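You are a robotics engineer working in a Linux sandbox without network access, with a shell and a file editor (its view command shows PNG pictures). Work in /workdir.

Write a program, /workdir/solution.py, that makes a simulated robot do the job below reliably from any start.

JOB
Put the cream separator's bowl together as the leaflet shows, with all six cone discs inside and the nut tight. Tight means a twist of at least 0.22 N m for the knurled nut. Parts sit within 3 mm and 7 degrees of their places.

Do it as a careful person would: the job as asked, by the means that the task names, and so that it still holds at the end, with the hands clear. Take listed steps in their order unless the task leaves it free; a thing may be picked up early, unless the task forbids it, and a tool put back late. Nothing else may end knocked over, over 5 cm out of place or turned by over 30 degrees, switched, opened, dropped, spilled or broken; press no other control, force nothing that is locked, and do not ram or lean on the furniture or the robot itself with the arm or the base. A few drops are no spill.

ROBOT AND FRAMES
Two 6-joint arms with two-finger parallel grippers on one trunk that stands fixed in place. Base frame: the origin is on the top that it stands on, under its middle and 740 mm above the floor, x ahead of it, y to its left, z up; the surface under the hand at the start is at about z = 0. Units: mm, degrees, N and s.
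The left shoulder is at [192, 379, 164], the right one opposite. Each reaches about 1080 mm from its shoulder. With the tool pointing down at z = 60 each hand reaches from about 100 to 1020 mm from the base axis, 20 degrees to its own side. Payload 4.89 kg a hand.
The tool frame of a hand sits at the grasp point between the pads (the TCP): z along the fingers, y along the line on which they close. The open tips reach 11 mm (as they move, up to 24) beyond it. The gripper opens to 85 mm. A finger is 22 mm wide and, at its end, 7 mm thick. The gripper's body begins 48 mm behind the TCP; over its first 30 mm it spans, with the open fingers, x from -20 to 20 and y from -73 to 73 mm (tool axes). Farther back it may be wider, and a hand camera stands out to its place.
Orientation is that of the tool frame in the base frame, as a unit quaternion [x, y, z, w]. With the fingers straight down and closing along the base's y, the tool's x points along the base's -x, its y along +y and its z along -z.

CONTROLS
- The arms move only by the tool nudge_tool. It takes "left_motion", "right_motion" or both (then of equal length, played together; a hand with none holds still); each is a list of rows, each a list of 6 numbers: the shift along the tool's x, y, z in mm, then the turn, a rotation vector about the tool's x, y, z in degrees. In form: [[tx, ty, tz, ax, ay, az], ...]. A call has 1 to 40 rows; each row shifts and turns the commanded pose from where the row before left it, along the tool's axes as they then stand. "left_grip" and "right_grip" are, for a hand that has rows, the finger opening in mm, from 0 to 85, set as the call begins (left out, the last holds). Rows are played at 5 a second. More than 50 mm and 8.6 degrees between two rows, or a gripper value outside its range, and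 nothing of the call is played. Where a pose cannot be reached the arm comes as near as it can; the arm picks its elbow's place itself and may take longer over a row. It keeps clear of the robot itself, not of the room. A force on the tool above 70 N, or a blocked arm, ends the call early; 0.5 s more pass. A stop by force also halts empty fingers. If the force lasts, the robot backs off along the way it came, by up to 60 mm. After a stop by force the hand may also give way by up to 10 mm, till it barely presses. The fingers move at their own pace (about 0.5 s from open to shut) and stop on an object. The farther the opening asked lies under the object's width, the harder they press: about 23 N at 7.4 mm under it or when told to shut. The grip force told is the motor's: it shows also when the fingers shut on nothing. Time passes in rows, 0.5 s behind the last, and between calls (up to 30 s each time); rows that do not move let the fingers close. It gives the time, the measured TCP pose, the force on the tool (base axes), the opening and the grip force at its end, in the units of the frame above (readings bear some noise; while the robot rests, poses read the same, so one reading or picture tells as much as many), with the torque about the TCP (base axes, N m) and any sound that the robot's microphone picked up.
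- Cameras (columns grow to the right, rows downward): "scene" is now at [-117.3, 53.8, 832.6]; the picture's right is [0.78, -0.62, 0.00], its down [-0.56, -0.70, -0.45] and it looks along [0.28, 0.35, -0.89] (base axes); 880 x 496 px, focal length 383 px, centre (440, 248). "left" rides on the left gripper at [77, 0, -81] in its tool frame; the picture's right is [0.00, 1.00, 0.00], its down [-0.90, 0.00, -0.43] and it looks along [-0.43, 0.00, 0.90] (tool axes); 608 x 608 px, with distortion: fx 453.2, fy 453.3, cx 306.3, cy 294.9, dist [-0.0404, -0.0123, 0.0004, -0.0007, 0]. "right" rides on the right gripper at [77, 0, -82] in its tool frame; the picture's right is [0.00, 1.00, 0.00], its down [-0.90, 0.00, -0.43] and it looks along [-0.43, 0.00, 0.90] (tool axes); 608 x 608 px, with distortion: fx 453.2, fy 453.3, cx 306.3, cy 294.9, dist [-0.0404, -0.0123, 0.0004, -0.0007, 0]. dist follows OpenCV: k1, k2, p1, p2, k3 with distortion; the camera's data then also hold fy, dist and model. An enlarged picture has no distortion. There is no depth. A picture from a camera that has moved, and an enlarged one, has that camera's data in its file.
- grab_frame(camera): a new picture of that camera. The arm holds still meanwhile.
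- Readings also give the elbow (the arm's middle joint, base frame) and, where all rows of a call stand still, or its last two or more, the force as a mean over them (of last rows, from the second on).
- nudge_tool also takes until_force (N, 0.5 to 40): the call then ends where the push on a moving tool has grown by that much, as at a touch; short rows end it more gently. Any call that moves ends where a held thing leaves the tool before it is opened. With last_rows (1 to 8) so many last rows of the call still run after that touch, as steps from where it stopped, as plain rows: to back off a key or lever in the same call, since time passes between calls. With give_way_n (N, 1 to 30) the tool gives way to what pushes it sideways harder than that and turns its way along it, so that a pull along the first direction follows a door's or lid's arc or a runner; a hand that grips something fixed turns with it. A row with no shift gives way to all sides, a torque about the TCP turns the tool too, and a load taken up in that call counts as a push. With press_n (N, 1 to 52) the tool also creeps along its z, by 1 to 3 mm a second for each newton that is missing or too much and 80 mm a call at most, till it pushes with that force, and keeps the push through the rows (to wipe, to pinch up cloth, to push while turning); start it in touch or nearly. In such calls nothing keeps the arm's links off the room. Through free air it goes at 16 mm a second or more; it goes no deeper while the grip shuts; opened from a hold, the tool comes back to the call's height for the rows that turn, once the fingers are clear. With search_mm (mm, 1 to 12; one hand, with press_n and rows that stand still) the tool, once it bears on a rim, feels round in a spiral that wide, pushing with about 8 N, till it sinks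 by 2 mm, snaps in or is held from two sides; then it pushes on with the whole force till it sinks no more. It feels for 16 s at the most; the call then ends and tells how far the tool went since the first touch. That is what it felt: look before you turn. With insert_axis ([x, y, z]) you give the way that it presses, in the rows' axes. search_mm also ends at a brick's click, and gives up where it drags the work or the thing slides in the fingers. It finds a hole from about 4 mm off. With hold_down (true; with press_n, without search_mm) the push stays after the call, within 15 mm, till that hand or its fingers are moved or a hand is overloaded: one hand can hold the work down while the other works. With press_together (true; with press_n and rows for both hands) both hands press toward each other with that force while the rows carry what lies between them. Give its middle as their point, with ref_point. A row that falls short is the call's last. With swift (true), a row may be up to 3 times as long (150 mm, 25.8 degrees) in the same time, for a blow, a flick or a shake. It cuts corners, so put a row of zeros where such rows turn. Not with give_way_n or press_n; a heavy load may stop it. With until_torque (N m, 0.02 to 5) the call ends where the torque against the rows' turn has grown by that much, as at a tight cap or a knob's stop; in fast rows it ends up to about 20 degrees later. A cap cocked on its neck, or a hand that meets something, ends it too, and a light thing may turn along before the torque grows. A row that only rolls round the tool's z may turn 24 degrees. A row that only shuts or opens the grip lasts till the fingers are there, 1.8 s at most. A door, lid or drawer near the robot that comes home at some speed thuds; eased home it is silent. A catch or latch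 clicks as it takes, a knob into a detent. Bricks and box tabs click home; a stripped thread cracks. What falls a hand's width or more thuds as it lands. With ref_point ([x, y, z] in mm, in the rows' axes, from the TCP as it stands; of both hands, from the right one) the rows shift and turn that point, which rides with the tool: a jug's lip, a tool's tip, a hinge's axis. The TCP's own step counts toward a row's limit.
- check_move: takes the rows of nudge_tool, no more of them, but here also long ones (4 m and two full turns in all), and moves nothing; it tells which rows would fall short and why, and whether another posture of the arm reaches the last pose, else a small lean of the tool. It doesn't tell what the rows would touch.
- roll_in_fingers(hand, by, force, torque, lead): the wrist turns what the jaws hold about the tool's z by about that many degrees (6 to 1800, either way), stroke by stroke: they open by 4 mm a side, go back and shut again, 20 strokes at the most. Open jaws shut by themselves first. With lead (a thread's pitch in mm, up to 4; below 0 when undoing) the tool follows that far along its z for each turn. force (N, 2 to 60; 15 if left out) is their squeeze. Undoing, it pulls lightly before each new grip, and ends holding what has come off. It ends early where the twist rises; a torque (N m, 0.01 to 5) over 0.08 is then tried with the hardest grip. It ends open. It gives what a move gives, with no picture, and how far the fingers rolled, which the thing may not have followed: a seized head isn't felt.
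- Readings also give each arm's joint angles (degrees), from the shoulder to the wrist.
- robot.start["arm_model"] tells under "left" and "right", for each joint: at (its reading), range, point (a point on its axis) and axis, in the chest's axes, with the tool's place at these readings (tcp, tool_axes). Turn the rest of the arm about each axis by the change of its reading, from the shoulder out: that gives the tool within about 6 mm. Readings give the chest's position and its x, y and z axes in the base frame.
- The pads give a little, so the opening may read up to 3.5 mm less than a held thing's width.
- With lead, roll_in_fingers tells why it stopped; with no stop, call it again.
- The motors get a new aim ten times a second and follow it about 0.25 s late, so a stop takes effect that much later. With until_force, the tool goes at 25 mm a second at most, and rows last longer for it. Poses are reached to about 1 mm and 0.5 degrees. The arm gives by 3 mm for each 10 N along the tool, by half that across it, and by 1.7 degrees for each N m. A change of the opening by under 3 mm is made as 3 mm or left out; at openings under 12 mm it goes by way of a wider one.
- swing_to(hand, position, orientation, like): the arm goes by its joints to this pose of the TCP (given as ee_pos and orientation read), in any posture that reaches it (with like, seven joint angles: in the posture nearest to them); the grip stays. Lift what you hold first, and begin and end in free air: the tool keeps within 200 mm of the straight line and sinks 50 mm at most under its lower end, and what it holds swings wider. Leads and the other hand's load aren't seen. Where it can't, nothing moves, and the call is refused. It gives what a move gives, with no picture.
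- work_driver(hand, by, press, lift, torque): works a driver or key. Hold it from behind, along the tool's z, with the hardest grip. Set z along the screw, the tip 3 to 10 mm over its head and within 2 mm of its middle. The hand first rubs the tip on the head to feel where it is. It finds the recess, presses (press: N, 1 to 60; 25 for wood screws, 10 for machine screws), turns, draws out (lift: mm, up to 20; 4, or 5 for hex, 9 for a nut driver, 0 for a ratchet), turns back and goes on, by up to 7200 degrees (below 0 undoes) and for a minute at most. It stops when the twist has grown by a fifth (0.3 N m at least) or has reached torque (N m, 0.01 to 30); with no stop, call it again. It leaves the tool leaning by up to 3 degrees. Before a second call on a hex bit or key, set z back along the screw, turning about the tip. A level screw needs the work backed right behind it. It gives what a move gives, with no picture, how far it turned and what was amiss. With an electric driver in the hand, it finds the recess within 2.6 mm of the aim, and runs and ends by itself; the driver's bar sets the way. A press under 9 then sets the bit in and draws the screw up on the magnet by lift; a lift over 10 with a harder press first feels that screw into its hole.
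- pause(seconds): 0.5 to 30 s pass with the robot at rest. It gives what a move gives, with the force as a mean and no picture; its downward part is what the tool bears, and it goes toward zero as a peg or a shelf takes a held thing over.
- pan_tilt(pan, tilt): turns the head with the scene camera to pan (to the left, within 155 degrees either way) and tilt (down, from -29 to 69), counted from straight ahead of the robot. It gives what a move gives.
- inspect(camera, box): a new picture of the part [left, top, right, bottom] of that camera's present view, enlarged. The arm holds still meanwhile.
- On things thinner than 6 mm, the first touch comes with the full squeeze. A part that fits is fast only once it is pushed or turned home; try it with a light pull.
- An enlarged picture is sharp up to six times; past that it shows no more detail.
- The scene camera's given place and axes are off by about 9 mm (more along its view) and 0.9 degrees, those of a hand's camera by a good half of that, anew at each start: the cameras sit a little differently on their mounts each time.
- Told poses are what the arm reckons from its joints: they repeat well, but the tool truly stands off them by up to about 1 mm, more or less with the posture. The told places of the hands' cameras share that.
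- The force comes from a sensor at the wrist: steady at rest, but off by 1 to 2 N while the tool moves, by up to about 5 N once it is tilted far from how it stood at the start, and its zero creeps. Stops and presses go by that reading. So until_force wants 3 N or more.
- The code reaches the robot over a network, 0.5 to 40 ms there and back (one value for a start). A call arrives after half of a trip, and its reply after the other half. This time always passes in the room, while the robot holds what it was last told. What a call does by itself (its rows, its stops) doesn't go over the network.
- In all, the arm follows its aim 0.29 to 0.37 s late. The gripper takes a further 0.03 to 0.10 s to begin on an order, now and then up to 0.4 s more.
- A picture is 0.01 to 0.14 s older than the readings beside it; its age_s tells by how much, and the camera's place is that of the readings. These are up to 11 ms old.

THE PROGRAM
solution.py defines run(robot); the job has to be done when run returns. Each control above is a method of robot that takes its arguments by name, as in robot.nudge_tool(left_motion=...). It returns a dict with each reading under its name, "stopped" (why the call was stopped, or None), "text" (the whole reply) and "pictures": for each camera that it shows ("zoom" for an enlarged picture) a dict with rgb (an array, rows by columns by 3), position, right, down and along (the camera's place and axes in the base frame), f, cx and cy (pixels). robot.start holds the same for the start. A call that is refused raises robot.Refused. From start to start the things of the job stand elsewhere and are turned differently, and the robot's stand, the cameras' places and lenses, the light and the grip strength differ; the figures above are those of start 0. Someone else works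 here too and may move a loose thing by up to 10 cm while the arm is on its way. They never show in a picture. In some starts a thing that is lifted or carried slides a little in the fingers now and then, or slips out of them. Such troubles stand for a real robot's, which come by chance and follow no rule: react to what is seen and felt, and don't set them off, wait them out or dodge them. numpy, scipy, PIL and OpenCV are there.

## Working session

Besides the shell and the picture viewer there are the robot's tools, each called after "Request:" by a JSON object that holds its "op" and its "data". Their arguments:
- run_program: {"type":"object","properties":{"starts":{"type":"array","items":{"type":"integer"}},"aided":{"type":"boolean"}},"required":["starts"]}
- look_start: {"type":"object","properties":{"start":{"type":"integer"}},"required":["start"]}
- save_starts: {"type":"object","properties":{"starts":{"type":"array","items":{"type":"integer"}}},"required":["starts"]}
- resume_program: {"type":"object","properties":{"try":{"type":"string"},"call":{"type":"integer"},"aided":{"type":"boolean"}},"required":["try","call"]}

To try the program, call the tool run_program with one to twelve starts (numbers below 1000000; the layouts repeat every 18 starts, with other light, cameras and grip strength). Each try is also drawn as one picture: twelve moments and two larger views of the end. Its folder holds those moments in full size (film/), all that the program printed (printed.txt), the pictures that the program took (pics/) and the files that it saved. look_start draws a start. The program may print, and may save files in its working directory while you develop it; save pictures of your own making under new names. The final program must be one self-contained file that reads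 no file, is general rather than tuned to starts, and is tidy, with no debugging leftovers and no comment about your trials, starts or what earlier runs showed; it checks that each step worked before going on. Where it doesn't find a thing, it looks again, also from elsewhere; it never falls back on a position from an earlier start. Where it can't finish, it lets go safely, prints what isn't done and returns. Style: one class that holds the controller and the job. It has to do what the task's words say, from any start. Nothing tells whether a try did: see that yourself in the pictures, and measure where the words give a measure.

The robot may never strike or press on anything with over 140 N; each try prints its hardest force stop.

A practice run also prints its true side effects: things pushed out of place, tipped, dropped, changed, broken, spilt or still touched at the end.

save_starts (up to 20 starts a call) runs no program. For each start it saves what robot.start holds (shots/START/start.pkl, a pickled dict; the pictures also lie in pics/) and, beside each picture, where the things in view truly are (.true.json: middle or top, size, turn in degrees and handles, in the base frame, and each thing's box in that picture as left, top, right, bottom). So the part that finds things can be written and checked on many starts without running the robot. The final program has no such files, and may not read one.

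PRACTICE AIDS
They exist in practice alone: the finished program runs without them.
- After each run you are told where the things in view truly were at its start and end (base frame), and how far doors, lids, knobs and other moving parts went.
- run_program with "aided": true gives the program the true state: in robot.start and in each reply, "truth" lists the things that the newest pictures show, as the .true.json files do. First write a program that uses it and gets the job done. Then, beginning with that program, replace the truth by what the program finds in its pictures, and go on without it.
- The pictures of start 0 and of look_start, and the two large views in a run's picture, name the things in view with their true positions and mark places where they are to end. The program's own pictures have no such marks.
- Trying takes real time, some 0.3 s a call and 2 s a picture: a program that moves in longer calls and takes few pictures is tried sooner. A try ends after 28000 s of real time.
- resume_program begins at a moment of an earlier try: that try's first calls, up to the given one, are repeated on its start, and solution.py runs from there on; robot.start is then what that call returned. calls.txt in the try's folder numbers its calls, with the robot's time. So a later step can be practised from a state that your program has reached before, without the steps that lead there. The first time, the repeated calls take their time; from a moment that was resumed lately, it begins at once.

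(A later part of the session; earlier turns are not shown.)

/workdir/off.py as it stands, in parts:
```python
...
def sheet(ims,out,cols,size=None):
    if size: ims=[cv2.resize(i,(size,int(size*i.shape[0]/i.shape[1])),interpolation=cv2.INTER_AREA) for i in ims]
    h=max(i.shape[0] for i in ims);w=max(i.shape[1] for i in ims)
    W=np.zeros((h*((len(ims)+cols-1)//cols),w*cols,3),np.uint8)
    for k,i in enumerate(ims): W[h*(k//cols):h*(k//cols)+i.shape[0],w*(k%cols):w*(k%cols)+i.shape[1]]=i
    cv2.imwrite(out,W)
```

```bash
cd /workdir && cut -c1-230 runs/022_start16/log.txt | grep -v "^      fit" | head -120
```

```text
  #1 pan_tilt {'pan': -20, 'tilt': 52} None
  #2 pic1 (1) scene None
  #3 pan_tilt {'pan': 60, 'tilt': 52} None
  #4 pic2 (1) scene None
  #5 pan_tilt {'pan': 20, 'tilt': 63} None
  #6 pic3 (1) scene None
STEP 1 sealing ring call 6
  #7 pic4 (2) scene [368, 204, 634, 354]
NOTE top(287,276,0)0.95 hood(182,-85,0)0.91 seal(247,110,14)0.89 missing ['base', 'disc carrier', 'cone disc', 'nut']
  #8 pic5 (3) scene [246, 122, 512, 272]
NOTE top(287,276,0)0.95 hood(182,-85,0)0.91 seal(247,110,14)0.89 base(228,408,0)0.84 cone(409,438,27)0.83 cone(411,304,27)0.83 cone(476,506,27)0.80 cone(478,372,27)0.80 cone(545,440,27)0.78 cone(342,371,27)0.77 missing ['disc carr
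  #9 pan_tilt {'pan': 60, 'tilt': 52} None
  #10 pic6 (1) scene [409, 142, 675, 292]
NOTE top(287,276,0)0.95 hood(182,-85,0)0.91 seal(247,110,14)0.89 base(228,408,0)0.84 cone(423,442,27)0.84 cone(411,304,27)0.83 cone(493,374,27)0.81 cone(492,511,27)0.80 cone(545,440,27)0.78 cone(342,371,27)0.77 missing ['disc carr
  #11 pic7 (3) scene [307, 285, 573, 435]
NOTE top(287,276,0)0.95 hood(182,-85,0)0.91 seal(247,110,14)0.89 base(228,408,0)0.84 nut(23,268,0)0.84 cone(423,442,27)0.84 cone(411,304,27)0.83 cone(493,374,27)0.81 cone(492,511,27)0.80 cone(545,440,27)0.78 cone(342,371,27)0.77 d
TAKE right base [228.4 407.5   0. ]
CALIBRATE right
PLAN right False [[36, 16, 78, 94, 90, 36], [50, 22, 69, 91, 90, 64], [57, 33, 73, 106, 90, 87]] 0.1s
  #12 t23.6 (4) r rows10  [336.6, 247.2, 169.8] [ 57.  33.  73. 106.  90.  87.] F [0.1, -0.7, -0.1] Tz 0.02 w 26.4  
  #13 pic8 (1) right 
LOCATE top disc [287.1 287.4   3.7] lean 0.5 yaw 0.0 | err [-1.8  0.4  3.2] tilt 0 
  #14 t25.2 (1) r rows4  [286.7, 275.8, 259.7] [61. 32. 60. 93. 90. 91.] F [0.3, -0.3, -0.4] Tz -0.02 w 26.4  
  #15 pic9 (1) right 
LOCATE top disc [286.4 286.9   3.2] lean 0.4 yaw 0.0 | err [-2.5 -0.1  2.7] tilt 0 
  #16 t29.4 (3) r rows16  [316.4, 325.4, 260.2] [61. 42. 44. 86. 90.  2.] F [0.3, -0.3, 0.0] Tz -0.01 w 26.4  
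  #17 pic10 (1) right 
LOCATE top disc [288.1 284.3   0. ] lean 0.0 yaw -0.0 | err [-0.9 -2.7 -0.5] tilt 0 
  #18 t31.9 (2) r rows7  [287.0, 276.5, 170.8] [ 61.  35.  70. 105.  90.   2.] F [0.7, -0.4, -0.7] Tz 0.01 w 26.4  
  #19 pic11 (1) right 
LOCATE top disc [288.3 284.3   3.3] lean 0.5 yaw -0.0 | err [-0.7 -2.6  2.8] tilt 0 
  #20 t35.4 (2) r rows13  [238.2, 304.9, 170.6] [ 66.  37.  67. 104.  90. -84.] F [0.8, -0.1, -0.1] Tz 0.0 w 26.4  
  #21 pic12 (1) right 
LOCATE top disc [290.6 285.3   4.1] lean 0.4 yaw -0.0 | err [ 1.6 -1.6  3.6] tilt 0 
  #22 t37.1 (1) r rows4  [287.7, 275.6, 259.7] [ 61.  32.  61.  93.  90. -89.] F [-0.3, -0.1, -0.6] Tz -0.01 w 26.4  
  #23 pic13 (1) right 
LOCATE top disc [290.5 286.    0. ] lean 0.0 yaw -0.0 | err [ 1.5 -1.  -0.5] tilt 0 
   solve err 0.34 [288.8 286.3   0. ]
   solve err 0.34 [288.8 286.3   0. ]
MOUNT [-0.6 -1.1  3.3] [-0.35, 0.27, -0.24]
  #24 t40.6 (3) r rows9  [229.5, 403.6, 199.8] [ 66.  43.  56. 110.  80. -43.] F [1.0, -0.3, -1.2] Tz 0.04 w 26.4  
  #25 pic14 (1) right 
LOCATE base [231.7 419.3   0. ] lean 0.0 yaw 0.0 | err [-0.3 -0.7 -0.5] tilt 0 
  #26 t42.9 (2) r rows5  [232.4, 414.6, 154.8] [ 67.  46.  58. 117.  82. -32.] F [1.1, -0.4, -0.6] Tz 0.06 w 26.4  
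  #27 t45.3 (2) r rows1 {'until_force': 5} [232.8, 415.3, 109.6] [ 67.  48.  61. 122.  82. -32.] F [0.8, -0.6, -1.1] Tz 0.06 w 26.4  
  #28 t46.5 (1) r rows2  [232.7, 415.4, 109.9] [ 67.  48.  61. 122.  82. -32.] F [1.6, 0.8, 1.1] Tz 0.03 w 11.6  
  #29 t48.5 (3) r rows7  [232.6, 414.7, 199.3] [ 67.  44.  54. 111.  82. -32.] F [0.6, -0.4, -7.5] Tz 0.04 w 11.6  
  #30 t53.4 (6) r rows19  [122.7, 182.8, 210.2] [  68.   22.   81.   90.   83. -152.] F [0.1, 0.5, -6.8] Tz -0.01 w 11.6  
  #31 t58.3 (6) r rows3 {'until_force': 5} [122.9, 183.6, 109.9] [  68.   27.   90.  104.   83. -152.] F [0.3, 0.6, -6.5] Tz 0.0 w 11.6 stopped in row 3 (right hand): the force on the tool changed by as much as was asked; the comm
  #32 t59.5 (1) r rows2  [122.9, 183.6, 109.9] [  68.   27.   90.  104.   83. -152.] F [0.0, 0.2, -0.6] Tz -0.01 w 24.0  
  #33 t60.8 (1) r rows3  [122.6, 183.5, 190.1] [  68.   23.   83.   93.   83. -152.] F [0.7, 0.3, -1.0] Tz -0.05 w 24.0  
TAKE right sealing ring [247.5 109.5  14. ]
  #34 t65.3 (4) r rows19  [209.5, 109.5, 149.8] [ 68.  29.  81.  81. 108. -28.] F [-1.2, -0.4, 0.5] Tz 0.06 w 20.8  
  #35 pic15 (1) right 
LOCATE sealing ring [247.5 120.4  14. ] lean 0.0 yaw 0.1 | err [ 0.5  0.4 -0.5] tilt 0 
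  #36 t67.4 (2) r rows5  [209.0, 120.1, 94.0] [ 68.  33.  83.  87. 107. -28.] F [-0.6, -0.6, 0.3] Tz 0.02 w 20.8  
  #37 t70.6 (3) r rows2 {'until_force': 5} [208.9, 119.8, 39.9] [ 68.  37.  86.  93. 107. -28.] F [-1.0, -0.8, 1.3] Tz 0.06 w 20.8 stopped in row 2 (right hand): the force on the tool changed by as much as was asked; the commanded
  #38 t71.8 (2) r rows2  [209.0, 119.8, 40.1] [ 68.  37.  86.  93. 107. -28.] F [-0.7, -0.7, 1.2] Tz 0.05 w 6.4  
  #39 t73.8 (3) r rows7  [208.8, 119.7, 152.1] [ 68.  30.  79.  79. 107. -28.] F [-0.8, -0.5, 0.1] Tz 0.01 w 6.4  
  #40 t77.0 (5) r rows13  [177.4, 229.9, 152.6] [59. 35. 73. 84. 65. 43.] F [1.0, -0.5, -1.6] Tz -0.11 w 6.4  
  #41 t77.9 (1) r rows1  [175.8, 229.2, 151.6] [59. 34. 74. 84. 65. 43.] F [0.9, -0.1, -1.1] Tz -0.08 w 6.4  
  #42 pic16 (1) right 
LOAD moved [-1.6  6.8  0.5] [ 0.  -0.5 -0.1] sealing ring [182.9 192.4 125.8] lean 0.2 yaw -90.4 | err [-0.1 -0.6  0.3] tilt 0 
BOWL base [119.6 180.7   0. ] lean 0.0 yaw 119.6 | err [-0.4 -0.3 -0.5] tilt 0 
  #43 t79.4 (2) r rows3  [112.1, 217.5, 151.3] [63. 30. 81. 89. 63. 48.] F [1.3, 0.5, -1.2] Tz -0.03 w 6.4  
  #44 t83.2 (6) r rows3 {'until_force': 5} [112.6, 217.4, 79.6] [63. 34. 86. 99. 63. 48.] F [1.0, 0.2, -0.9] Tz -0.06 w 6.4 stopped in row 3 (right hand): the force on the tool changed by as much as was asked; the commanded pose n
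TROUBLE the sealing ring stuck 28 mm above its place
  #45 t84.6 (2) r rows4  [112.4, 218.0, 190.1] [63. 28. 78. 85. 63. 48.] F [1.7, 0.3, -1.3] Tz -0.06 w 6.4  
STEP 1 sealing ring call 45
  #46 t85.9 (2) r rows3  [168.4, 228.1, 151.1] [59. 34. 75. 85. 65. 44.] F [1.0, 0.2, -0.6] Tz -0.04 w 6.4  
  #47 pic17 (1) right 
LOAD moved [ 0.1 -0.2  0.1] [ 0.2  0.3 -0. ] sealing ring [175.2 191.3 125.2] lean 0.4 yaw -90.5 | err [ 0.2 -0.7  0.7] tilt 0 
BOWL base [119.5 180.7   0. ] lean 0.0 yaw 119.6 | err [-0.5 -0.3 -0.5] tilt 0 
  #48 t87.4 (2) r rows3  [112.5, 217.3, 152.2] [63. 30. 81. 89. 63. 48.] F [1.6, 0.3, -1.0] Tz -0.06 w 6.4  
  #49 t92.0 (8) r rows3 {'until_force': 5} [113.3, 217.9, 52.2] [ 63.  37.  87. 101.  63.  48.] F [1.2, 0.6, -0.8] Tz -0.01 w 6.4  
  #50 t93.2 (2) r rows2  [113.6, 217.7, 52.2] [ 63.  37.  86. 101.  63.  48.] F [3.0, 1.6, -0.2] Tz 0.05 w 14.0  
  #51 t94.6 (2) r rows4  [113.0, 217.8, 190.3] [63. 29. 77. 84. 63. 48.] F [0.9, 0.8, -1.0] Tz -0.02 w 14.0  
  #52 pic18 (1) right 
SEAT [('sealing ring', [118.0, 177.0, 17.0], 14.0, 0)]
TROUBLE the sealing ring does not lie in its seat
  #53 t95.8 (1) r rows2  [113.1, 217.9, 190.1] [63. 29. 77. 84. 63. 48.] F [1.5, 0.7, -0.9] Tz -0.03 w 14.0  
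STEP 1 sealing ring call 53
  #54 pan_tilt {'pan': 20, 'tilt': 63} None
  #55 pic19 (1) scene [246, 163, 512, 313]
NOTE top(289,286,0)2.00 base(120,181,0)2.00 hood(182,-85,0)0.91 nut(23,268,0)0.84 cone(423,442,27)0.84 cone(411,304,27)0.83 cone(493,374,27)0.81 cone(492,511,27)0.80 cone(545,440,27)0.78 cone(342,371,27)0.77 disc(160,303,0)0.75 mi
  #56 pan_tilt {'pan': 60, 'tilt': 52} None
  #57 pic20 (1) scene [409, 142, 675, 292]
NOTE top(289,286,0)2.00 base(120,181,0)2.00 hood(182,-85,0)0.91 nut(23,268,0)0.84 cone(423,442,27)0.84 cone(411,304,27)0.83 cone(493,374,27)0.81 cone(492,511,27)0.80 cone(545,440,27)0.78 cone(342,371,27)0.77 disc(160,303,0)0.75 mi
  #58 pan_tilt {'pan': 20, 'tilt': 63} None
  #59 pic21 (1) scene [307, 244, 573, 394]
NOTE top(289,286,0)2.00 base(120,181,0)2.00 hood(182,-85,0)0.91 nut(14,266,0)0.85 cone(423,442,27)0.84 cone(411,304,27)0.83 cone(493,374,27)0.81 cone(492,511,27)0.80 cone(545,440,27)0.78 cone(342,371,27)0.77 disc(160,303,0)0.75 mi
  #60 t110.6 (4) r rows10  [307.4, 232.7, 346.8] [58. 28. 55. 83. 90. 42.] F [0.0, 0.7, -0.3] Tz -0.01 w 14.0  
  #61 pic22 (1) right 
NOTE top(289,286,0)2.00 base(120,181,0)2.00 cone(481,381,27)0.92 hood(182,-85,0)0.91 nut(14,266,0)0.85 cone(423,442,27)0.84 cone(411,304,27)0.83 cone(492,511,27)0.80 cone(545,440,27)0.78 cone(342,371,27)0.77 disc(160,303,0)0.75 mi
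  #62 pic23 (4) scene [205, 305, 471, 455]
NOTE top(289,286,0)2.00 base(120,181,0)2.00 cone(481,381,27)0.92 hood(182,-85,0)0.91 nut(14,266,0)0.85 cone(423,442,27)0.84 cone(411,304,27)0.83 cone(492,511,27)0.80 cone(545,440,27)0.78 cone(342,371,27)0.77 disc(160,303,0)0.75 mi
  #63 pic24 (2) scene [450, 183, 716, 333]
NOTE top(289,286,0)2.00 base(120,181,0)2.00 cone(481,381,27)0.92 hood(182,-85,0)0.91 nut(14,266,0)0.85 cone(423,442,27)0.84 cone(411,304,27)0.83 cone(492,511,27)0.80 cone(545,440,27)0.78 cone(342,371,27)0.77 disc(160,303,0)0.75 mi
  #64 pan_tilt {'pan': -20, 'tilt': 52} None
  #65 pic25 (1) scene [184, 183, 450, 333]
NOTE top(289,286,0)2.00 base(120,181,0)2.00 cone(481,381,27)0.92 hood(182,-85,0)0.91 nut(14,266,0)0.85 cone(423,442,27)0.84 cone(411,304,27)0.83 cone(492,511,27)0.80 cone(545,440,27)0.78 cone(342,371,27)0.77 disc(160,303,0)0.75 mi
  #66 t128.3 (7) r rows19  [20.1, -148.8, 354.5] [ 69. -35. 113.  78.  90. 136.] F [0.8, 0.4, 0.4] Tz 0.0 w 14.0  
  #67 pic26 (1) right 
NOTE top(289,286,0)2.00 base(120,181,0)2.00 cone(481,381,27)0.92 hood(182,-85,0)0.91 nut(14,266,0)0.85 cone(423,442,27)0.84 cone(411,304,27)0.83 cone(492,511,27)0.80 cone(545,440,27)0.78 cone(342,371,27)0.77 disc(160,303,0)0.75 mi
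  #68 pan_tilt {'pan': 60, 'tilt': 52} None
  #69 pic27 (1) scene [389, 183, 655, 333]
NOTE top(289,286,0)2.00 base(120,181,0)2.00 cone(481,381,27)0.92 hood(182,-85,0)0.91 nut(14,266,0)0.85 cone(423,442,27)0.84 cone(424,306,27)0.83 cone(492,511,27)0.80 cone(561,443,27)0.78 cone(354,373,27)0.78 disc(160,303,0)0.75 mi
PLAN right False [[69, -35, 113, 78, 90, 136], [67, 33, 51, 83, 90, -22], [67, 41, 28, 69, 90, -22]] 0.1s
  #70 t143.4 (8) r rows27  [235.0, 317.9, 379.6] [ 66.  41.  28.  70.  90. -22.] F [0.0, -0.2, 0.2] Tz -0.01 w 14.0  
  #71 pic28 (1) right 
NOTE top(289,286,0)2.00 base(120,181,0)2.00 cone(481,381,27)0.92 hood(182,-85,0)0.91 nut(14,266,0)0.85 disc(152,312,0)0.84 cone(423,442,27)0.84 cone(424,306,27)0.83 cone(492,511,27)0.80 cone(561,443,27)0.78 cone(354,373,27)0.78 mi
PLAN left False [[142, -93, 79, -14, 90, 142], [24, 4, 85, 89, 90, -24], [21, 12, 72, 85, 90, -24]] 0.1s
PLAN right True [[66, 41, 28, 70, 90, -22], [40, 3, 91, 95, 90, -18], [39, -10, 100, 90, 90, -22], [18, -25, 126, 101, 90, -22], [11, -31, 119, 88, 90, 0]] 0.1s
  #72 t156.3 (12) r rows38  [302.2, -238.8, 298.7] [ 11. -31. 119.  88.  90.   0.] F [0.9, 0.3, 0.0] Tz -0.02 w 14.0  
  #73 swing_to {'hand': 'left', 'position': [219.8584931999094, 779.7691299397635, 338.8830020548214], 'like': [133.856910368415, -86.2764762511665, 0.0, 79.52624125506705, -6.75023499609944, 90.0, 130.4266542822646], 'orientation
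  #74 swing_to {'hand': 'left', 'position': [132.50509220105107, 753.2151639127676, 392.50086425167194], 'like': [125.41382073682999, -79.352952502333, 0.0, 79.9524825101341, 0.5995300078011194, 90.0, 118.55330856452917], 'orienta
  #75 swing_to {'hand': 'left', 'position': [54.39313464986824, 704.4386146092095, 438.53232373801063], 'like': [116.97073110524497, -72.42942875349948, 0.0, 80.37872376520116, 7.949295011701681, 90.0, 106.67996284679376], 'orient
  #76 swing_to {'hand': 'left', 'position': [-8.802794879950003, 636.3984212651318, 476.31297472226265], 'like': [108.52764147365997, -65.50590500466598, 0.0, 80.80496502026821, 15.299060015602238, 90.0, 94.80661712905834], 'orien
  #77 swing_to {'hand': 'left', 'position': [-52.3641375136432, 553.4761281406696, 505.31053486082374], 'like': [100.08455184207494, -58.58238125583247, 0.0, 81.23120627533527, 22.648825019502794, 90.0, 82.93327141132292], 'orient
  #78 swing_to {'hand': 'left', 'position': [-39.0025144142267, 273.6514097132036, 536.4046217181948], 'like': [74.75528294731991, -37.81181000933196, 0.0, 82.50993004053642, 44.698120031204475, 90.00000000000001, 47.3132342581166
```

```bash
cd /workdir && cut -c1-230 runs/022_start22/log.txt | grep -v "^      fit hood" | head -90; grep -n -A14 "TAKE right sealing" runs/021_start28/log.txt | cut -c1-200 | tail -5; grep -n -B3 -A12 "LOAD.*sealing" runs/021_start28/log.txt | cut -c1-220
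```

```text
  #1 pan_tilt {'pan': -20, 'tilt': 52} None
  #2 pic1 (1) scene None
  #3 pan_tilt {'pan': 60, 'tilt': 52} None
  #4 pic2 (1) scene None
  #5 pan_tilt {'pan': 20, 'tilt': 63} None
  #6 pic3 (1) scene None
STEP 1 sealing ring call 6
  #7 pic4 (3) scene [368, 204, 634, 354]
NOTE seal(243,115,14)0.91 nut(291,203,0)0.91 disc(347,156,0)0.73 missing ['base', 'cone disc', 'top disc', 'hood']
  #8 pic5 (2) scene [246, 122, 512, 272]
NOTE seal(243,115,14)0.91 nut(291,203,0)0.91 cone(403,449,27)0.82 cone(405,313,27)0.78 cone(336,380,27)0.76 disc(347,156,0)0.73 missing ['base', 'cone disc', 'top disc', 'hood']
  #9 t16.8 (5) r rows19  [36.0, 118.0, 335.3] [ 78.   4.  88.  92.  90. -18.] F [0.5, 0.0, 0.2] Tz 0.01 w 85.3  
  #10 pic6 (1) right 
NOTE seal(243,115,14)0.91 nut(291,203,0)0.91 hood(81,116,0)0.85 cone(403,449,27)0.82 cone(405,313,27)0.78 cone(336,380,27)0.76 disc(347,156,0)0.73 missing ['base', 'cone disc', 'top disc']
  #11 pan_tilt {'pan': -20, 'tilt': 52} None
  #12 pic7 (1) scene [0, 224, 266, 374]
NOTE seal(243,115,14)0.91 nut(291,203,0)0.91 hood(81,116,0)0.85 cone(403,449,27)0.82 cone(405,313,27)0.78 cone(336,380,27)0.76 disc(347,156,0)0.73 missing ['base', 'cone disc', 'top disc']
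  #13 pan_tilt {'pan': 60, 'tilt': 52} None
  #14 pic8 (1) scene [307, 183, 573, 333]
NOTE seal(243,115,14)0.91 nut(291,203,0)0.91 hood(81,116,0)0.85 cone(403,449,27)0.82 cone(405,313,27)0.78 cone(344,378,27)0.76 disc(347,156,0)0.73 missing ['base', 'cone disc', 'top disc']
  #15 t31.6 (3) r rows12  [19.9, -149.1, 354.9] [ 69. -35. 112.  77.  90.  55.] F [-0.2, 0.2, 0.4] Tz 0.0 w 85.3  
  #16 pic9 (1) right 
NOTE seal(243,115,14)0.91 nut(291,203,0)0.91 hood(81,116,0)0.85 cone(403,449,27)0.82 top(131,8,0)0.80 cone(405,313,27)0.78 cone(344,378,27)0.76 disc(347,156,0)0.73 missing ['base', 'cone disc']
  #17 pan_tilt {'pan': -20, 'tilt': 52} None
  #18 pic10 (1) scene [287, 163, 553, 313]
NOTE seal(243,115,14)0.91 nut(291,203,0)0.91 hood(81,116,0)0.85 cone(403,449,27)0.82 top(131,8,0)0.80 cone(405,313,27)0.78 cone(344,378,27)0.76 disc(347,156,0)0.73 missing ['base', 'cone disc']
PLAN right False [[69, -35, 112, 77, 90, 55], [50, 22, 69, 91, 90, -76], [52, 19, 63, 83, 90, -131]] 0.1s
  #19 t46.4 (7) r rows28  [336.9, 159.8, 375.1] [  52.   19.   63.   82.   90. -131.] F [0.2, 0.1, 0.0] Tz -0.01 w 85.3  
  #20 pic11 (1) right 
NOTE nut(294,206,0)0.94 top(127,13,0)0.91 seal(243,115,14)0.91 cone(341,382,27)0.87 hood(81,116,0)0.85 cone(409,314,27)0.84 cone(403,449,27)0.82 disc(349,159,0)0.82 missing ['base', 'cone disc']
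  #21 t55.9 (8) r rows21  [483.6, 217.5, 359.9] [46. 41. 31. 72. 90. 13.] F [-0.4, 0.2, 0.2] Tz 0.0 w 85.3  
  #22 pic12 (1) right 
NOTE nut(294,206,0)0.94 top(127,13,0)0.91 seal(243,115,14)0.91 cone(417,446,27)0.87 cone(341,382,27)0.87 hood(81,116,0)0.85 cone(417,313,27)0.84 cone(484,513,27)0.82 disc(349,159,0)0.82 cone(484,380,27)0.76 cone(551,447,27)0.74 mi
PLAN right False [[46, 41, 31, 72, 90, 13], [56, -10, 102, 91, 90, 131], [57, -33, 110, 78, 90, 131]] 0.1s
  #23 t66.2 (8) r rows26  [84.6, -134.4, 362.2] [ 58. -33. 110.  78.  90. 132.] F [0.1, 0.7, 0.2] Tz 0.01 w 85.3  
  #24 pic13 (1) right 
NOTE nut(294,206,0)0.94 top(127,13,0)0.91 seal(243,115,14)0.91 cone(417,446,27)0.87 cone(341,382,27)0.87 hood(81,116,0)0.85 cone(417,313,27)0.84 cone(484,513,27)0.82 disc(349,159,0)0.82 cone(484,380,27)0.76 cone(551,447,27)0.74 mi
  #25 t77.0 (8) r rows31  [12.4, -57.3, 383.2] [ 76. -20. 101.  81.  90. -87.] F [0.3, 0.2, 0.3] Tz 0.0 w 85.3  
  #26 pic14 (1) right 
NOTE top(124,12,0)0.96 nut(294,206,0)0.94 seal(243,115,14)0.91 cone(417,446,27)0.87 hood(77,113,0)0.87 cone(341,382,27)0.87 cone(417,313,27)0.84 cone(484,513,27)0.82 disc(349,159,0)0.82 cone(484,380,27)0.76 cone(551,447,27)0.74 mi
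  #27 t84.5 (6) r rows12  [348.9, 104.0, 340.8] [  48.   12.   77.   89.   90. -139.] F [-0.2, -0.3, 0.5] Tz 0.01 w 85.3  
  #28 pic15 (1) right 
NOTE top(124,12,0)0.96 nut(294,206,0)0.94 seal(243,115,14)0.91 cone(417,446,27)0.87 hood(77,113,0)0.87 cone(341,382,27)0.87 cone(417,313,27)0.84 cone(484,513,27)0.82 disc(349,159,0)0.82 cone(484,380,27)0.76 cone(551,447,27)0.74 ba
TAKE right base [137.8 316.8   0. ]
CALIBRATE right
PLAN left True [[-2, -43, 119, 76, 90, -2], [16, -12, 30, 18, 90, 0]] 0.0s
  #29 t93.2 (7) l rows20  [150.6, 254.8, 710.2] [ 16. -12.  30.  18.  90.   0.] F [-0.1, 0.5, 0.0] Tz 0.0 w 85.3  
  #30 t95.1 (2) r rows6  [291.3, 159.8, 170.2] [  56.   20.   92.  112.   90. -124.] F [-0.3, -0.4, 0.8] Tz 0.02 w 25.8  
  #31 pic16 (1) right 
      fit disc carrier [348.8 157.4  -6.2] lean 0.4 sup 0.94 like 0.92
LOCATE disc carrier [348.8 157.4  -6.2] lean 0.4 yaw 14.8 | err [-3.1  0.2 -6.7] tilt 0 dyaw -0.2
  #32 t97.0 (2) r rows4  [347.7, 159.2, 259.9] [  52.   20.   79.   99.   90. -128.] F [-0.2, 0.0, 0.2] Tz 0.0 w 25.8  
  #33 pic17 (1) right 
      fit disc carrier [348.4 158.3  -6.3] lean 0.4 sup 0.79 like 0.88
LOCATE disc carrier [348.4 158.3  -6.3] lean 0.4 yaw 15.2 | err [-3.7  1.2 -6.8] tilt 0 dyaw 0.2
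  #34 t106.2 (8) r rows40  [348.3, 107.4, 260.1] [ 48.  14.  87. 101.  90. 114.] F [0.2, 0.4, 0.4] Tz 0.0 w 25.8  
  #35 t107.9 (2) r rows5  [347.5, 102.3, 259.8] [ 48.  13.  88. 101.  90. 138.] F [-0.5, 0.2, 0.3] Tz 0.0 w 25.8  
  #36 pic18 (1) right 
      fit disc carrier [351.1 153.7  -7.1] lean 0.5 sup 0.92 like 0.90
LOCATE disc carrier [351.1 153.7  -7.1] lean 0.5 yaw 14.8 | err [-0.7 -3.2 -7.6] tilt 0 dyaw -0.2
  #37 t109.9 (2) r rows4  [348.0, 159.5, 169.6] [ 52.  23.  88. 112.  90. 142.] F [-0.3, 0.2, 0.6] Tz 0.0 w 25.8  
  #38 pic19 (1) right 
      fit disc carrier [351.7 153.9  -5.9] lean 0.4 sup 0.93 like 0.85
LOCATE disc carrier [351.7 153.9  -5.9] lean 0.4 yaw 15.7 | err [-0.2 -3.1 -6.4] tilt 0 dyaw 0.7
  #39 t113.6 (3) r rows13  [405.6, 158.9, 169.8] [ 48.  27.  83. 110.  90.  48.] F [0.0, -0.2, 0.6] Tz 0.01 w 25.8  
  #40 pic20 (1) right 
      fit disc carrier [355.5 156.9  -6.4] lean 0.4 sup 0.93 like 0.87
LOCATE disc carrier [355.5 156.9  -6.4] lean 0.4 yaw 14.1 | err [ 3.4  0.  -6.9] tilt 0 dyaw -0.9
  #41 t115.5 (2) r rows4  [347.9, 158.9, 259.7] [52. 20. 79. 99. 90. 52.] F [0.6, 0.3, 0.2] Tz 0.0 w 25.8  
  #42 pic21 (1) right 
      fit disc carrier [356.  156.4  -6.4] lean 0.2 sup 0.88 like 0.75
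LOCATE disc carrier [356.  156.4  -6.4] lean 0.2 yaw 13.6 | err [ 3.9 -0.5 -6.9] tilt 0 dyaw -1.4
      fit disc carrier [348.9 157.3  -6.3] lean 0.0 sup 0.90 like 0.92
      fit disc carrier [348.3 158.2  -6.7] lean 0.0 sup 0.77 like 0.88
      fit disc carrier [351.2 153.7  -7.2] lean 0.0 sup 0.86 like 0.90
      fit disc carrier [351.8 153.9  -6. ] lean 0.0 sup 0.83 like 0.86
      fit disc carrier [355.4 157.   -6.6] lean 0.0 sup 0.88 like 0.86
      fit disc carrier [355.9 156.5  -6.4] lean 0.0 sup 0.86 like 0.75
   solve err 0.20 [352.1 157.3  -0. ]
      fit disc carrier [352.1 157.2   0.4] lean 0.0 sup 0.94 like 0.92
      fit disc carrier [352.  157.4  -0.3] lean 0.0 sup 0.80 like 0.87
      fit disc carrier [351.9 157.4  -0.5] lean 0.0 sup 0.94 like 0.90
      fit disc carrier [351.9 157.2   0.5] lean 0.0 sup 0.91 like 0.85
      fit disc carrier [352.2 157.1   0.1] lean 0.0 sup 0.94 like 0.87
      fit disc carrier [352.3 157.3  -0.1] lean 0.0 sup 0.87 like 0.75
   solve err 0.19 [352.1 157.3  -0. ]
MOUNT [-1.3  0.5 -7. ] [0.2, 0.35, 0.11]
PLAN left True [[16, -12, 30, 18, 90, 0], [112, -12, 30, 18, 90, 0]] 0.0s
  #43 t122.7 (6) l rows23  [-113.2, 347.6, 710.7] [112. -12.  30.  18.  90.  -0.] F [-0.1, 0.2, -0.2] Tz 0.0 w 85.3  
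  #44 t127.7 (4) r rows22  [142.1, 312.1, 198.3] [ 66.  27.  84. 123.  68. -62.] F [0.6, -0.4, 0.6] Tz 0.07 w 25.8  
27-      fit base [275.9  26.5   0. ] lean 0.0 sup 0.89 like 0.87
28-LOCATE base [275.9  26.5   0. ] lean 0.0 yaw 0.0 | err [ 2.9  7.5 -0.5] tilt 0 
29-  #16 t40.0 r rows14  [244.4, 73.1, 259.7] [ 55.   4.  99. 102.  90. -65.] F [0.3, 0.2, 0.2] Tz 0.0 w 21.9  
30-  #17 pic10 {'camera': 'right', 'box': [0, 0, 608, 608]}
31-      fit base [265.3  23.8  -1.2] lean 0.5 sup 0.85 like 0.83
73-  #30 t67.5 r rows8  [201.0, -1.3, 151.6] [ 72.   3. 124. 130. 124. -94.] F [2.0, -0.5, 0.0] Tz 0.04 w 7.2  
74-  #31 pic15 {'camera': 'right', 'box': [0, 0, 608, 608]}
75-      fit sealing ring [213.5  35.1 125.6] lean 0.7 sup 0.92 like 0.90
76:LOAD moved [-2.9  2.2 -0.2] [ 0.5  0.5 -0.1] sealing ring [213.5  35.1 125.6] lean 0.7 yaw 14.9 | err [-0.4  0.1 -0.9] tilt 0 
77-      fit base [271.9  19.    0. ] lean 0.0 sup 0.80 like 0.84
78-BOWL base [271.6  19.    0. ] lean 0.0 yaw -0.0 | err [-1.4  0.  -0.5] tilt 0 
79-  #32 t69.2 r rows4  [259.3, -17.2, 151.4] [  64.    3.  127.  137.  124. -103.] F [1.0, -0.1, 0.7] Tz 0.03 w 7.2  
80-  #33 t73.9 r rows3 {'until_force': 5.0} [258.9, -17.4, 52.1] [  64.   16.  132.  156.  124. -103.] F [1.7, 0.1, 0.4] Tz 0.0 w 7.2  
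81-  #34 t75.4 r rows3  [258.8, -17.5, 52.0] [  64.   16.  132.  156.  124. -104.] F [2.0, -0.5, 0.8] Tz 0.04 w 14.1  
82-  #35 t77.3 r rows6  [258.3, -18.0, 190.0] [  64.   -1.  124.  131.  124. -104.] F [1.3, -0.5, -0.4] Tz 0.04 w 14.1  
83-  #36 pic16 {'camera': 'right', 'box': [0, 0, 608, 608]}
84-      fit sealing ring [271.8  19.3  15.8] lean 4.3 sup 0.86 like 0.94
85-SEAT [('sealing ring', [273.0, 20.0, 17.0], 14.0, 0)]
86-STEP 2 disc carrier call 36
87-TAKE right disc carrier [ 182.8 -108.5    0. ]
88-  #37 t80.8 r rows10  [182.6, -108.2, 150.1] [  45.  -20.  136.  116.   90. -105.] F [1.1, -0.2, -0.9] Tz 0.0 w 33.3  
```

```bash
cd /workdir && cut -c1-230 runs/022_start22/log.txt | sed -n '100,175p' | grep -v "^NOTE"; cat off.py; cat lib.py; ls runs/022_start22/pics | head -5
```

```text
  #50 pic24 (1) right 
TROUBLE the base is no longer where it was seen
  #51 t135.8 (1) r rows2  [138.0, 307.7, 198.6] [ 66.  26.  86. 124.  68. -62.] F [0.7, -0.1, 0.9] Tz 0.08 w 25.8  
STEP 1 sealing ring call 51
  #52 pan_tilt {'pan': 60, 'tilt': 52} None
  #53 pic25 (1) scene [327, 305, 593, 455]
TAKE right base [140.8 309.7   0. ]
  #54 t141.1 (3) r rows2  [144.5, 304.9, 198.7] [ 65.  26.  86. 123.  67. -63.] F [0.3, -0.6, 0.3] Tz 0.04 w 25.8  
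  #55 pic26 (1) right 
      fit base [140.7 315.9   1.9] lean 0.3 sup 0.77 like 0.82
      fit base [140.2 316.4   0. ] lean 0.0 sup 0.55 like 0.82
LOCATE base [140.2 316.4   0. ] lean 0.0 yaw -0.0 | err [ 0.2  0.4 -0.5] tilt 0 
  #56 t143.2 (2) r rows4  [144.5, 311.6, 153.5] [ 66.  30.  88. 128.  67. -63.] F [0.2, -0.9, 0.9] Tz 0.03 w 25.8  
  #57 t145.7 (2) r rows1 {'until_force': 5} [144.2, 311.4, 108.6] [ 66.  33.  90. 134.  67. -63.] F [-0.1, -0.2, 0.9] Tz 0.05 w 25.8  
  #58 t146.9 (2) r rows2  [144.2, 311.4, 108.6] [ 66.  33.  90. 134.  67. -63.] F [0.5, 0.8, 1.1] Tz 0.01 w 11.2  
  #59 t148.6 (3) r rows7  [144.3, 310.8, 199.2] [ 66.  27.  84. 123.  68. -62.] F [0.6, -0.8, 0.1] Tz 0.04 w 0.0 stopped in row 7 (right hand): the held thing left the tool; the commanded pose is now the measured one 
TROUBLE the base slipped out of the fingers
  #60 t149.9 (1) r rows2  [144.3, 310.8, 198.9] [ 66.  27.  84. 123.  68. -62.] F [0.3, -0.6, 0.4] Tz 0.03 w 11.9  
  #61 t151.0 (1) r rows2  [144.2, 310.8, 198.9] [ 66.  27.  84. 123.  68. -62.] F [0.5, -0.7, 0.0] Tz 0.03 w 11.9  
STEP 1 sealing ring call 61
  #62 pic27 (1) scene [348, 305, 614, 455]
TAKE right base [143.  305.7   0. ]
  #63 t156.2 (4) r rows9  [142.2, 301.8, 199.8] [ 72.  26.  85. 126.  88.  -8.] F [0.0, 0.1, 0.3] Tz -0.02 w 25.8  
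  #64 pic28 (1) right 
      fit base [142.6 311.8   1.8] lean 0.2 sup 0.85 like 0.93
      fit base [142.7 312.6   0. ] lean 0.0 sup 0.71 like 0.92
LOCATE base [142.7 312.6   0. ] lean 0.0 yaw -0.0 | err [-0.3  0.6 -0.5] tilt 0 
  #65 t159.2 (3) r rows9  [145.2, 306.1, 153.2] [ 67.  27.  94. 140.  73. -40.] F [0.1, -0.5, 0.8] Tz 0.03 w 25.8  
  #66 t161.7 (2) r rows1 {'until_force': 5} [145.1, 306.3, 108.0] [ 67.  31.  96. 146.  73. -40.] F [0.0, -0.4, 0.9] Tz 0.03 w 25.8  
  #67 t163.0 (2) r rows2  [145.1, 306.3, 107.9] [ 67.  31.  96. 146.  73. -40.] F [0.0, -0.9, 1.0] Tz 0.04 w 11.6  
  #68 t164.7 (3) r rows7  [144.9, 306.3, 199.1] [ 67.  24.  90. 134.  73. -40.] F [0.2, -0.7, 0.3] Tz 0.03 w 0.0 stopped in row 7 (right hand): the held thing left the tool; the commanded pose is now the measured one 
TROUBLE the base slipped out of the fingers
  #69 t166.0 (1) r rows2  [144.9, 306.3, 199.2] [ 67.  24.  90. 134.  73. -40.] F [-0.2, -1.3, 0.0] Tz -0.02 w 11.9  
  #70 t167.1 (1) r rows2  [144.9, 306.3, 199.2] [ 67.  24.  90. 134.  73. -40.] F [0.3, -0.9, 0.2] Tz 0.03 w 11.9  
STEP 1 sealing ring call 70
  #71 pan_tilt {'pan': 20, 'tilt': 63} None
  #72 pic29 (1) scene [266, 224, 532, 374]
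TAKE right base [131.2 305.3   0. ]
  #73 t171.7 (3) r rows2  [133.6, 299.4, 198.9] [ 68.  23.  92. 135.  74. -39.] F [0.4, -0.1, 0.2] Tz 0.05 w 25.8  
  #74 pic30 (1) right 
      fit base [138.5 309.3   1.8] lean 0.3 sup 0.85 like 0.92
      fit base [138.3 309.9   0. ] lean 0.0 sup 0.63 like 0.91
LOCATE base [138.3 309.9   0. ] lean 0.0 yaw 0.0 | err [ 0.3  0.9 -0.5] tilt 0 
  #75 t173.9 (2) r rows4  [140.5, 303.4, 153.1] [ 68.  27.  94. 140.  74. -40.] F [0.2, -1.0, 1.2] Tz 0.04 w 25.8  
  #76 t176.3 (3) r rows1 {'until_force': 5} [140.5, 303.4, 108.4] [ 68.  30.  96. 146.  74. -40.] F [0.3, -0.5, 0.8] Tz 0.05 w 25.8  
  #77 t177.6 (2) r rows2  [140.4, 303.2, 108.4] [ 68.  30.  96. 146.  74. -40.] F [0.3, 0.3, 0.6] Tz 0.03 w 11.6  
  #78 t179.4 (3) r rows7  [140.7, 303.6, 199.1] [ 68.  24.  91. 134.  74. -40.] F [0.1, -1.1, 0.2] Tz 0.01 w 0.0 stopped in row 7 (right hand): the held thing left the tool; the commanded pose is now the measured one 
TROUBLE the base slipped out of the fingers
  #79 t180.7 (1) r rows2  [140.7, 303.6, 198.9] [ 68.  24.  91. 134.  74. -40.] F [0.3, -0.6, 0.0] Tz 0.03 w 11.9  
  #80 t181.7 (1) r rows2  [140.7, 303.7, 198.9] [ 68.  24.  91. 134.  74. -40.] F [-0.1, -1.0, 0.0] Tz 0.0 w 11.9  
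STEP 1 sealing ring call 80
  #81 pan_tilt {'pan': 60, 'tilt': 52} None
  #82 pic31 (1) scene [327, 305, 593, 455]
TAKE right base [137.7 297.    0. ]
  #83 t187.1 (3) r rows4  [138.1, 293.1, 200.0] [ 71.  25.  86. 125.  86. -18.] F [0.1, -0.1, 0.6] Tz 0.0 w 25.8  
  #84 pic32 (1) right 
      fit base [136.8 303.2   1.9] lean 0.1 sup 0.85 like 0.93
      fit base [136.8 304.    0. ] lean 0.0 sup 0.74 like 0.93
LOCATE base [136.8 304.    0. ] lean 0.0 yaw -0.0 | err [-0.2  0.  -0.5] tilt 0 
  #85 t189.3 (2) r rows5  [135.9, 300.4, 154.4] [ 73.  28.  88. 131.  88.  -7.] F [0.5, -0.5, 0.6] Tz 0.03 w 25.8  
  #86 t191.7 (2) r rows1 {'until_force': 5} [135.5, 299.7, 109.8] [ 73.  31.  91. 137.  88.  -7.] F [0.3, -0.1, 1.0] Tz 0.02 w 25.8  
  #87 t193.0 (2) r rows2  [135.6, 299.7, 109.7] [ 73.  31.  91. 137.  88.  -7.] F [0.2, -0.2, 0.5] Tz 0.02 w 11.2  
  #88 t194.8 (3) r rows7  [136.2, 299.8, 199.7] [ 73.  26.  85. 126.  88.  -7.] F [-0.1, -0.3, 0.1] Tz -0.01 w 0.0 stopped in row 7 (right hand): the held thing left the tool; the commanded pose is now the measured one 
TROUBLE the base slipped out of the fingers
  #89 t196.4 (2) r rows2  [136.2, 299.9, 199.7] [ 73.  26.  85. 126.  88.  -7.] F [0.0, -0.3, -0.1] Tz -0.02 w 11.9  
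  #90 t197.5 (1) r rows2  [136.2, 299.9, 199.7] [ 73.  26.  85. 126.  88.  -7.] F [0.0, -0.4, -0.2] Tz -0.01 w 11.9  
import json,glob,cv2,numpy as np
np.set_printoptions(precision=2,suppress=True,linewidth=200)
def loadpic(f):
    f=f[:-4] if f.endswith('.png') else f
    j=json.load(open(f+'.json'));j['rgb']=cv2.imread(f+'.png')[:,:,::-1].copy();return j
def draw(V,view,body,pose,others=(),img=None,col=(0,255,0)):
    if img is None: img=view.image.clip(0,255).astype(np.uint8)[:,:,::-1].copy()
    P,N=V.edges_in_sight(view,body,pose,others)
    for u in V.project(view,V.apply(pose,P)): cv2.circle(img,tuple(np.rint(u*16).astype(int).tolist()),18,col,-1,cv2.LINE_AA,4)
    return img
def sheet(ims,out,cols,size=None):
    if size: ims=[cv2.resize(i,(size,int(size*i.shape[0]/i.shape[1])),interpolation=cv2.INTER_AREA) for i in ims]
    h=max(i.shape[0] for i in ims);w=max(i.shape[1] for i in ims)
    W=np.zeros((h*((len(ims)+cols-1)//cols),w*cols,3),np.uint8)
    for k,i in enumerate(ims): W[h*(k//cols):h*(k//cols)+i.shape[0],w*(k%cols):w*(k%cols)+i.shape[1]]=i
    cv2.imwrite(out,W)
for f in ('p1_geo','p2_vision','p2b_room','p3_arm'): exec(compile(open(f'/workdir/src/{f}.py').read(),f,'exec'))
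KEY=dict(base=BASE,ring=RING,carrier=CARRIER,disc=DISC,top=TOP_DISC,hood=HOOD,nut=NUT)
np.set_printoptions(precision=2,suppress=True,linewidth=200)
def draw(view,part,pose,others=(),img=None,col=(0,255,0),r=18):
    if img is None: img=view.image.clip(0,255).astype(np.uint8)[:,:,::-1].copy()
    P,N=edges_in_sight(view,part,pose,others)
    for u in project(view,apply(pose,P)): cv2.circle(img,tuple(np.rint(u*16).astype(int).tolist()),r,col,-1,cv2.LINE_AA,4)
    return img
TN={'separator bowl base':BASE,'sealing ring':RING,'disc carrier':CARRIER,'cone disc':DISC,'top disc':TOP_DISC,'bowl hood':HOOD,'knurled nut':NUT}
def truths(tr): return [(TN[t['name']],np.array([*t['centre'][:2],t['foot_top_z'][0]]),t) for t in tr if t['name'] in TN]
000_left.json
000_left.png
000_right.json
000_right.png
000_scene.json
```

```bash
cd /workdir && ls runs/022_start22/pics/*.png | sed -n '25,30p'; ls runs/022_start19/pics/*.png | sed -n '17p'; ls runs/022_start16/pics/*.png | sed -n '19,21p'; python3 -c "
from off import *
import glob
a=sorted(glob.glob('runs/022_start22/pics/*.png'));b=sorted(glob.glob('runs/022_start19/pics/*.png'));c=sorted(glob.glob('runs/022_start16/pics/*.png'))
ims=[cv2.imread(f) for f in (a[24],a[26],a[28],b[16],c[18],c[20])]
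sheet(ims,'/tmp/s.png',3,520)
"; sed -n 95,100p runs/022_start22/log.txt | cut -c1-200
```

```text
runs/022_start22/pics/058_zoom.png
runs/022_start22/pics/062_zoom.png
runs/022_start22/pics/064_zoom.png
runs/022_start22/pics/068_zoom.png
runs/022_start22/pics/070_zoom.png
runs/022_start22/pics/078_zoom.png
runs/022_start19/pics/041_zoom.png
runs/022_start16/pics/054_zoom.png
runs/022_start16/pics/060_zoom.png
runs/022_start16/pics/066_zoom.png
  #47 pan_tilt {'pan': 20, 'tilt': 63} None
  #48 pic23 (1) scene [266, 204, 532, 354]
NOTE disc(352,157,0)2.00 top(124,12,0)0.96 nut(294,206,0)0.94 seal(243,115,14)0.91 cone(417,446,27)0.87 hood(77,113,0)0.87 cone(341,382,27)0.87 base(133,312,0)0.86 cone(417,313,27)0.84 cone(484,513,27
TAKE right base [133.2 312.3   0. ]
  #49 t134.3 (3) r rows2  [137.9, 307.7, 198.6] [ 66.  26.  86. 124.  68. -62.] F [0.5, -0.3, 0.9] Tz 0.05 w 25.8  
  #50 pic24 (1) right 
```

View /tmp/s.png

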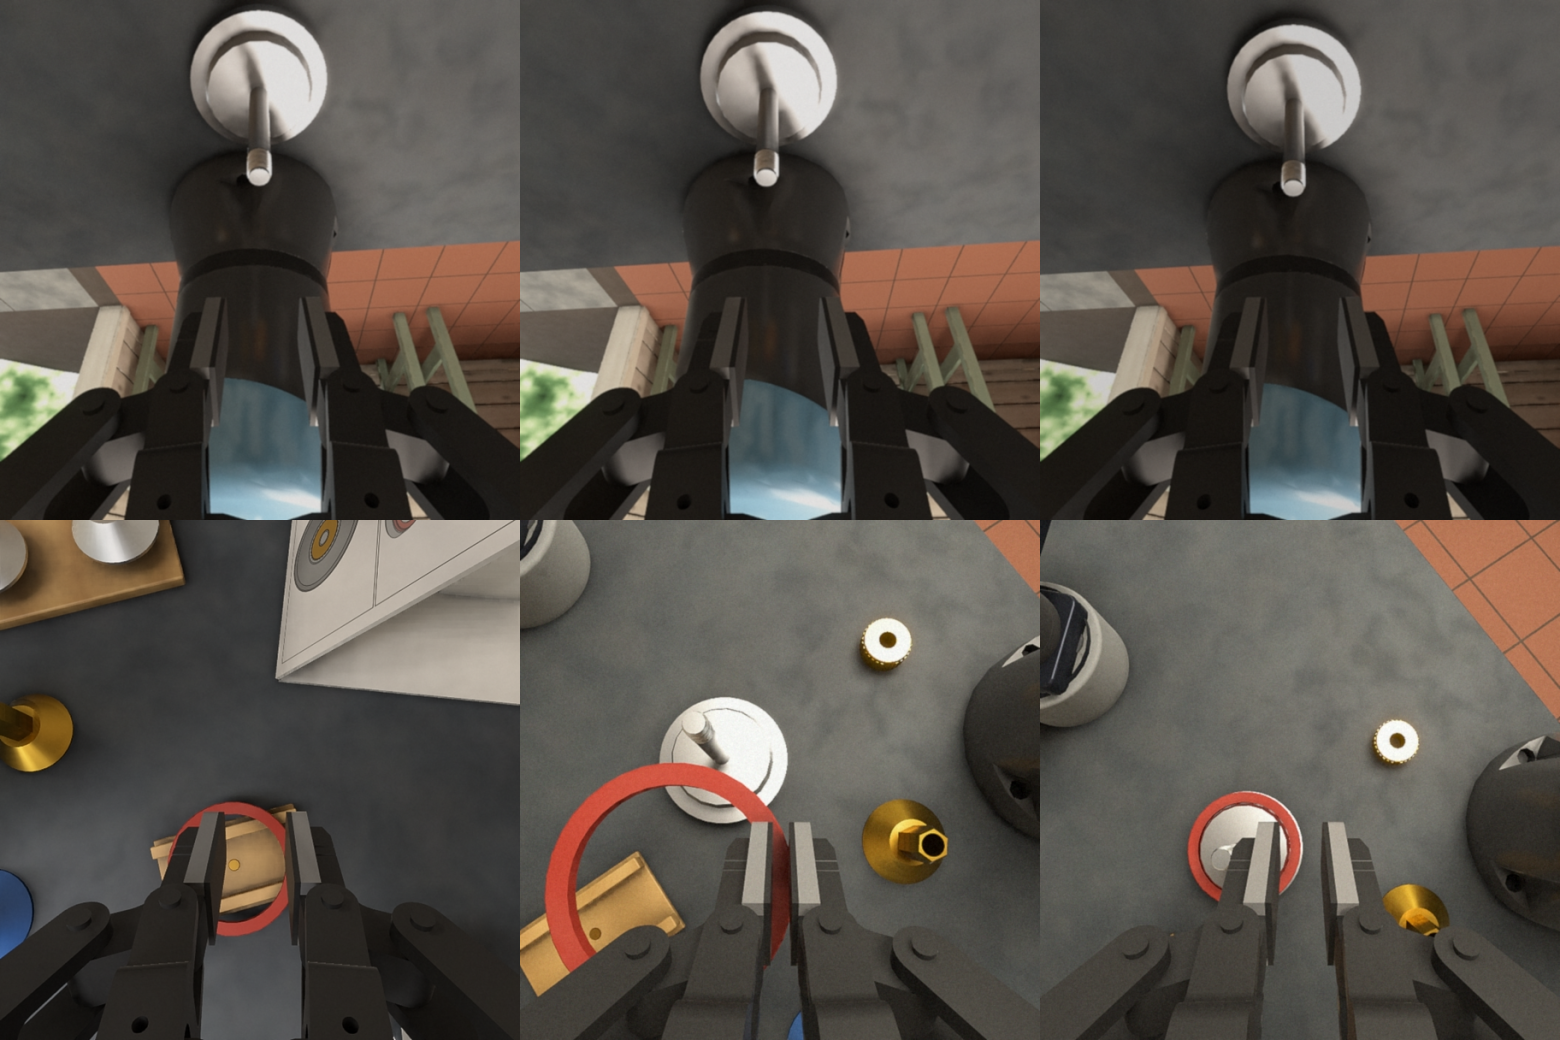

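```bash
cd /workdir && sed -n '57,60p' runs/022_start22/calls.txt | cut -c1-400; sed -n '26,28p' runs/022_start19/calls.txt | cut -c1-400; ls runs/022_start22/film; cat runs/022_start22/printed.txt | tail -12
```

```text
57 145.7 s nudge_tool
58 146.9 s nudge_tool
59 148.6 s nudge_tool
60 149.9 s nudge_tool
26 45.1 s nudge_tool
27 47.3 s nudge_tool
28 51.6 s nudge_tool
00_0s.png
01_4s.png
02_22s.png
03_37s.png
04_56s.png
05_77s.png
06_106s.png
07_123s.png
08_137s.png
09_156s.png
10_183s.png
11_198s.png
[call 45] Step 1: the base is no longer where it was seen.
[call 50] Step 1: the base is no longer where it was seen.
[call 59] Step 1: the base slipped out of the fingers.
[call 68] Step 1: the base slipped out of the fingers.
[call 78] Step 1: the base slipped out of the fingers.
[call 88] Step 1: the base slipped out of the fingers.
Not done: sealing ring, disc carrier, cone disc, cone disc, cone disc, cone disc, cone disc, cone disc, top disc, hood, nut
calls 90 pics 32 sim 197.5 real 257 cpu 63
```

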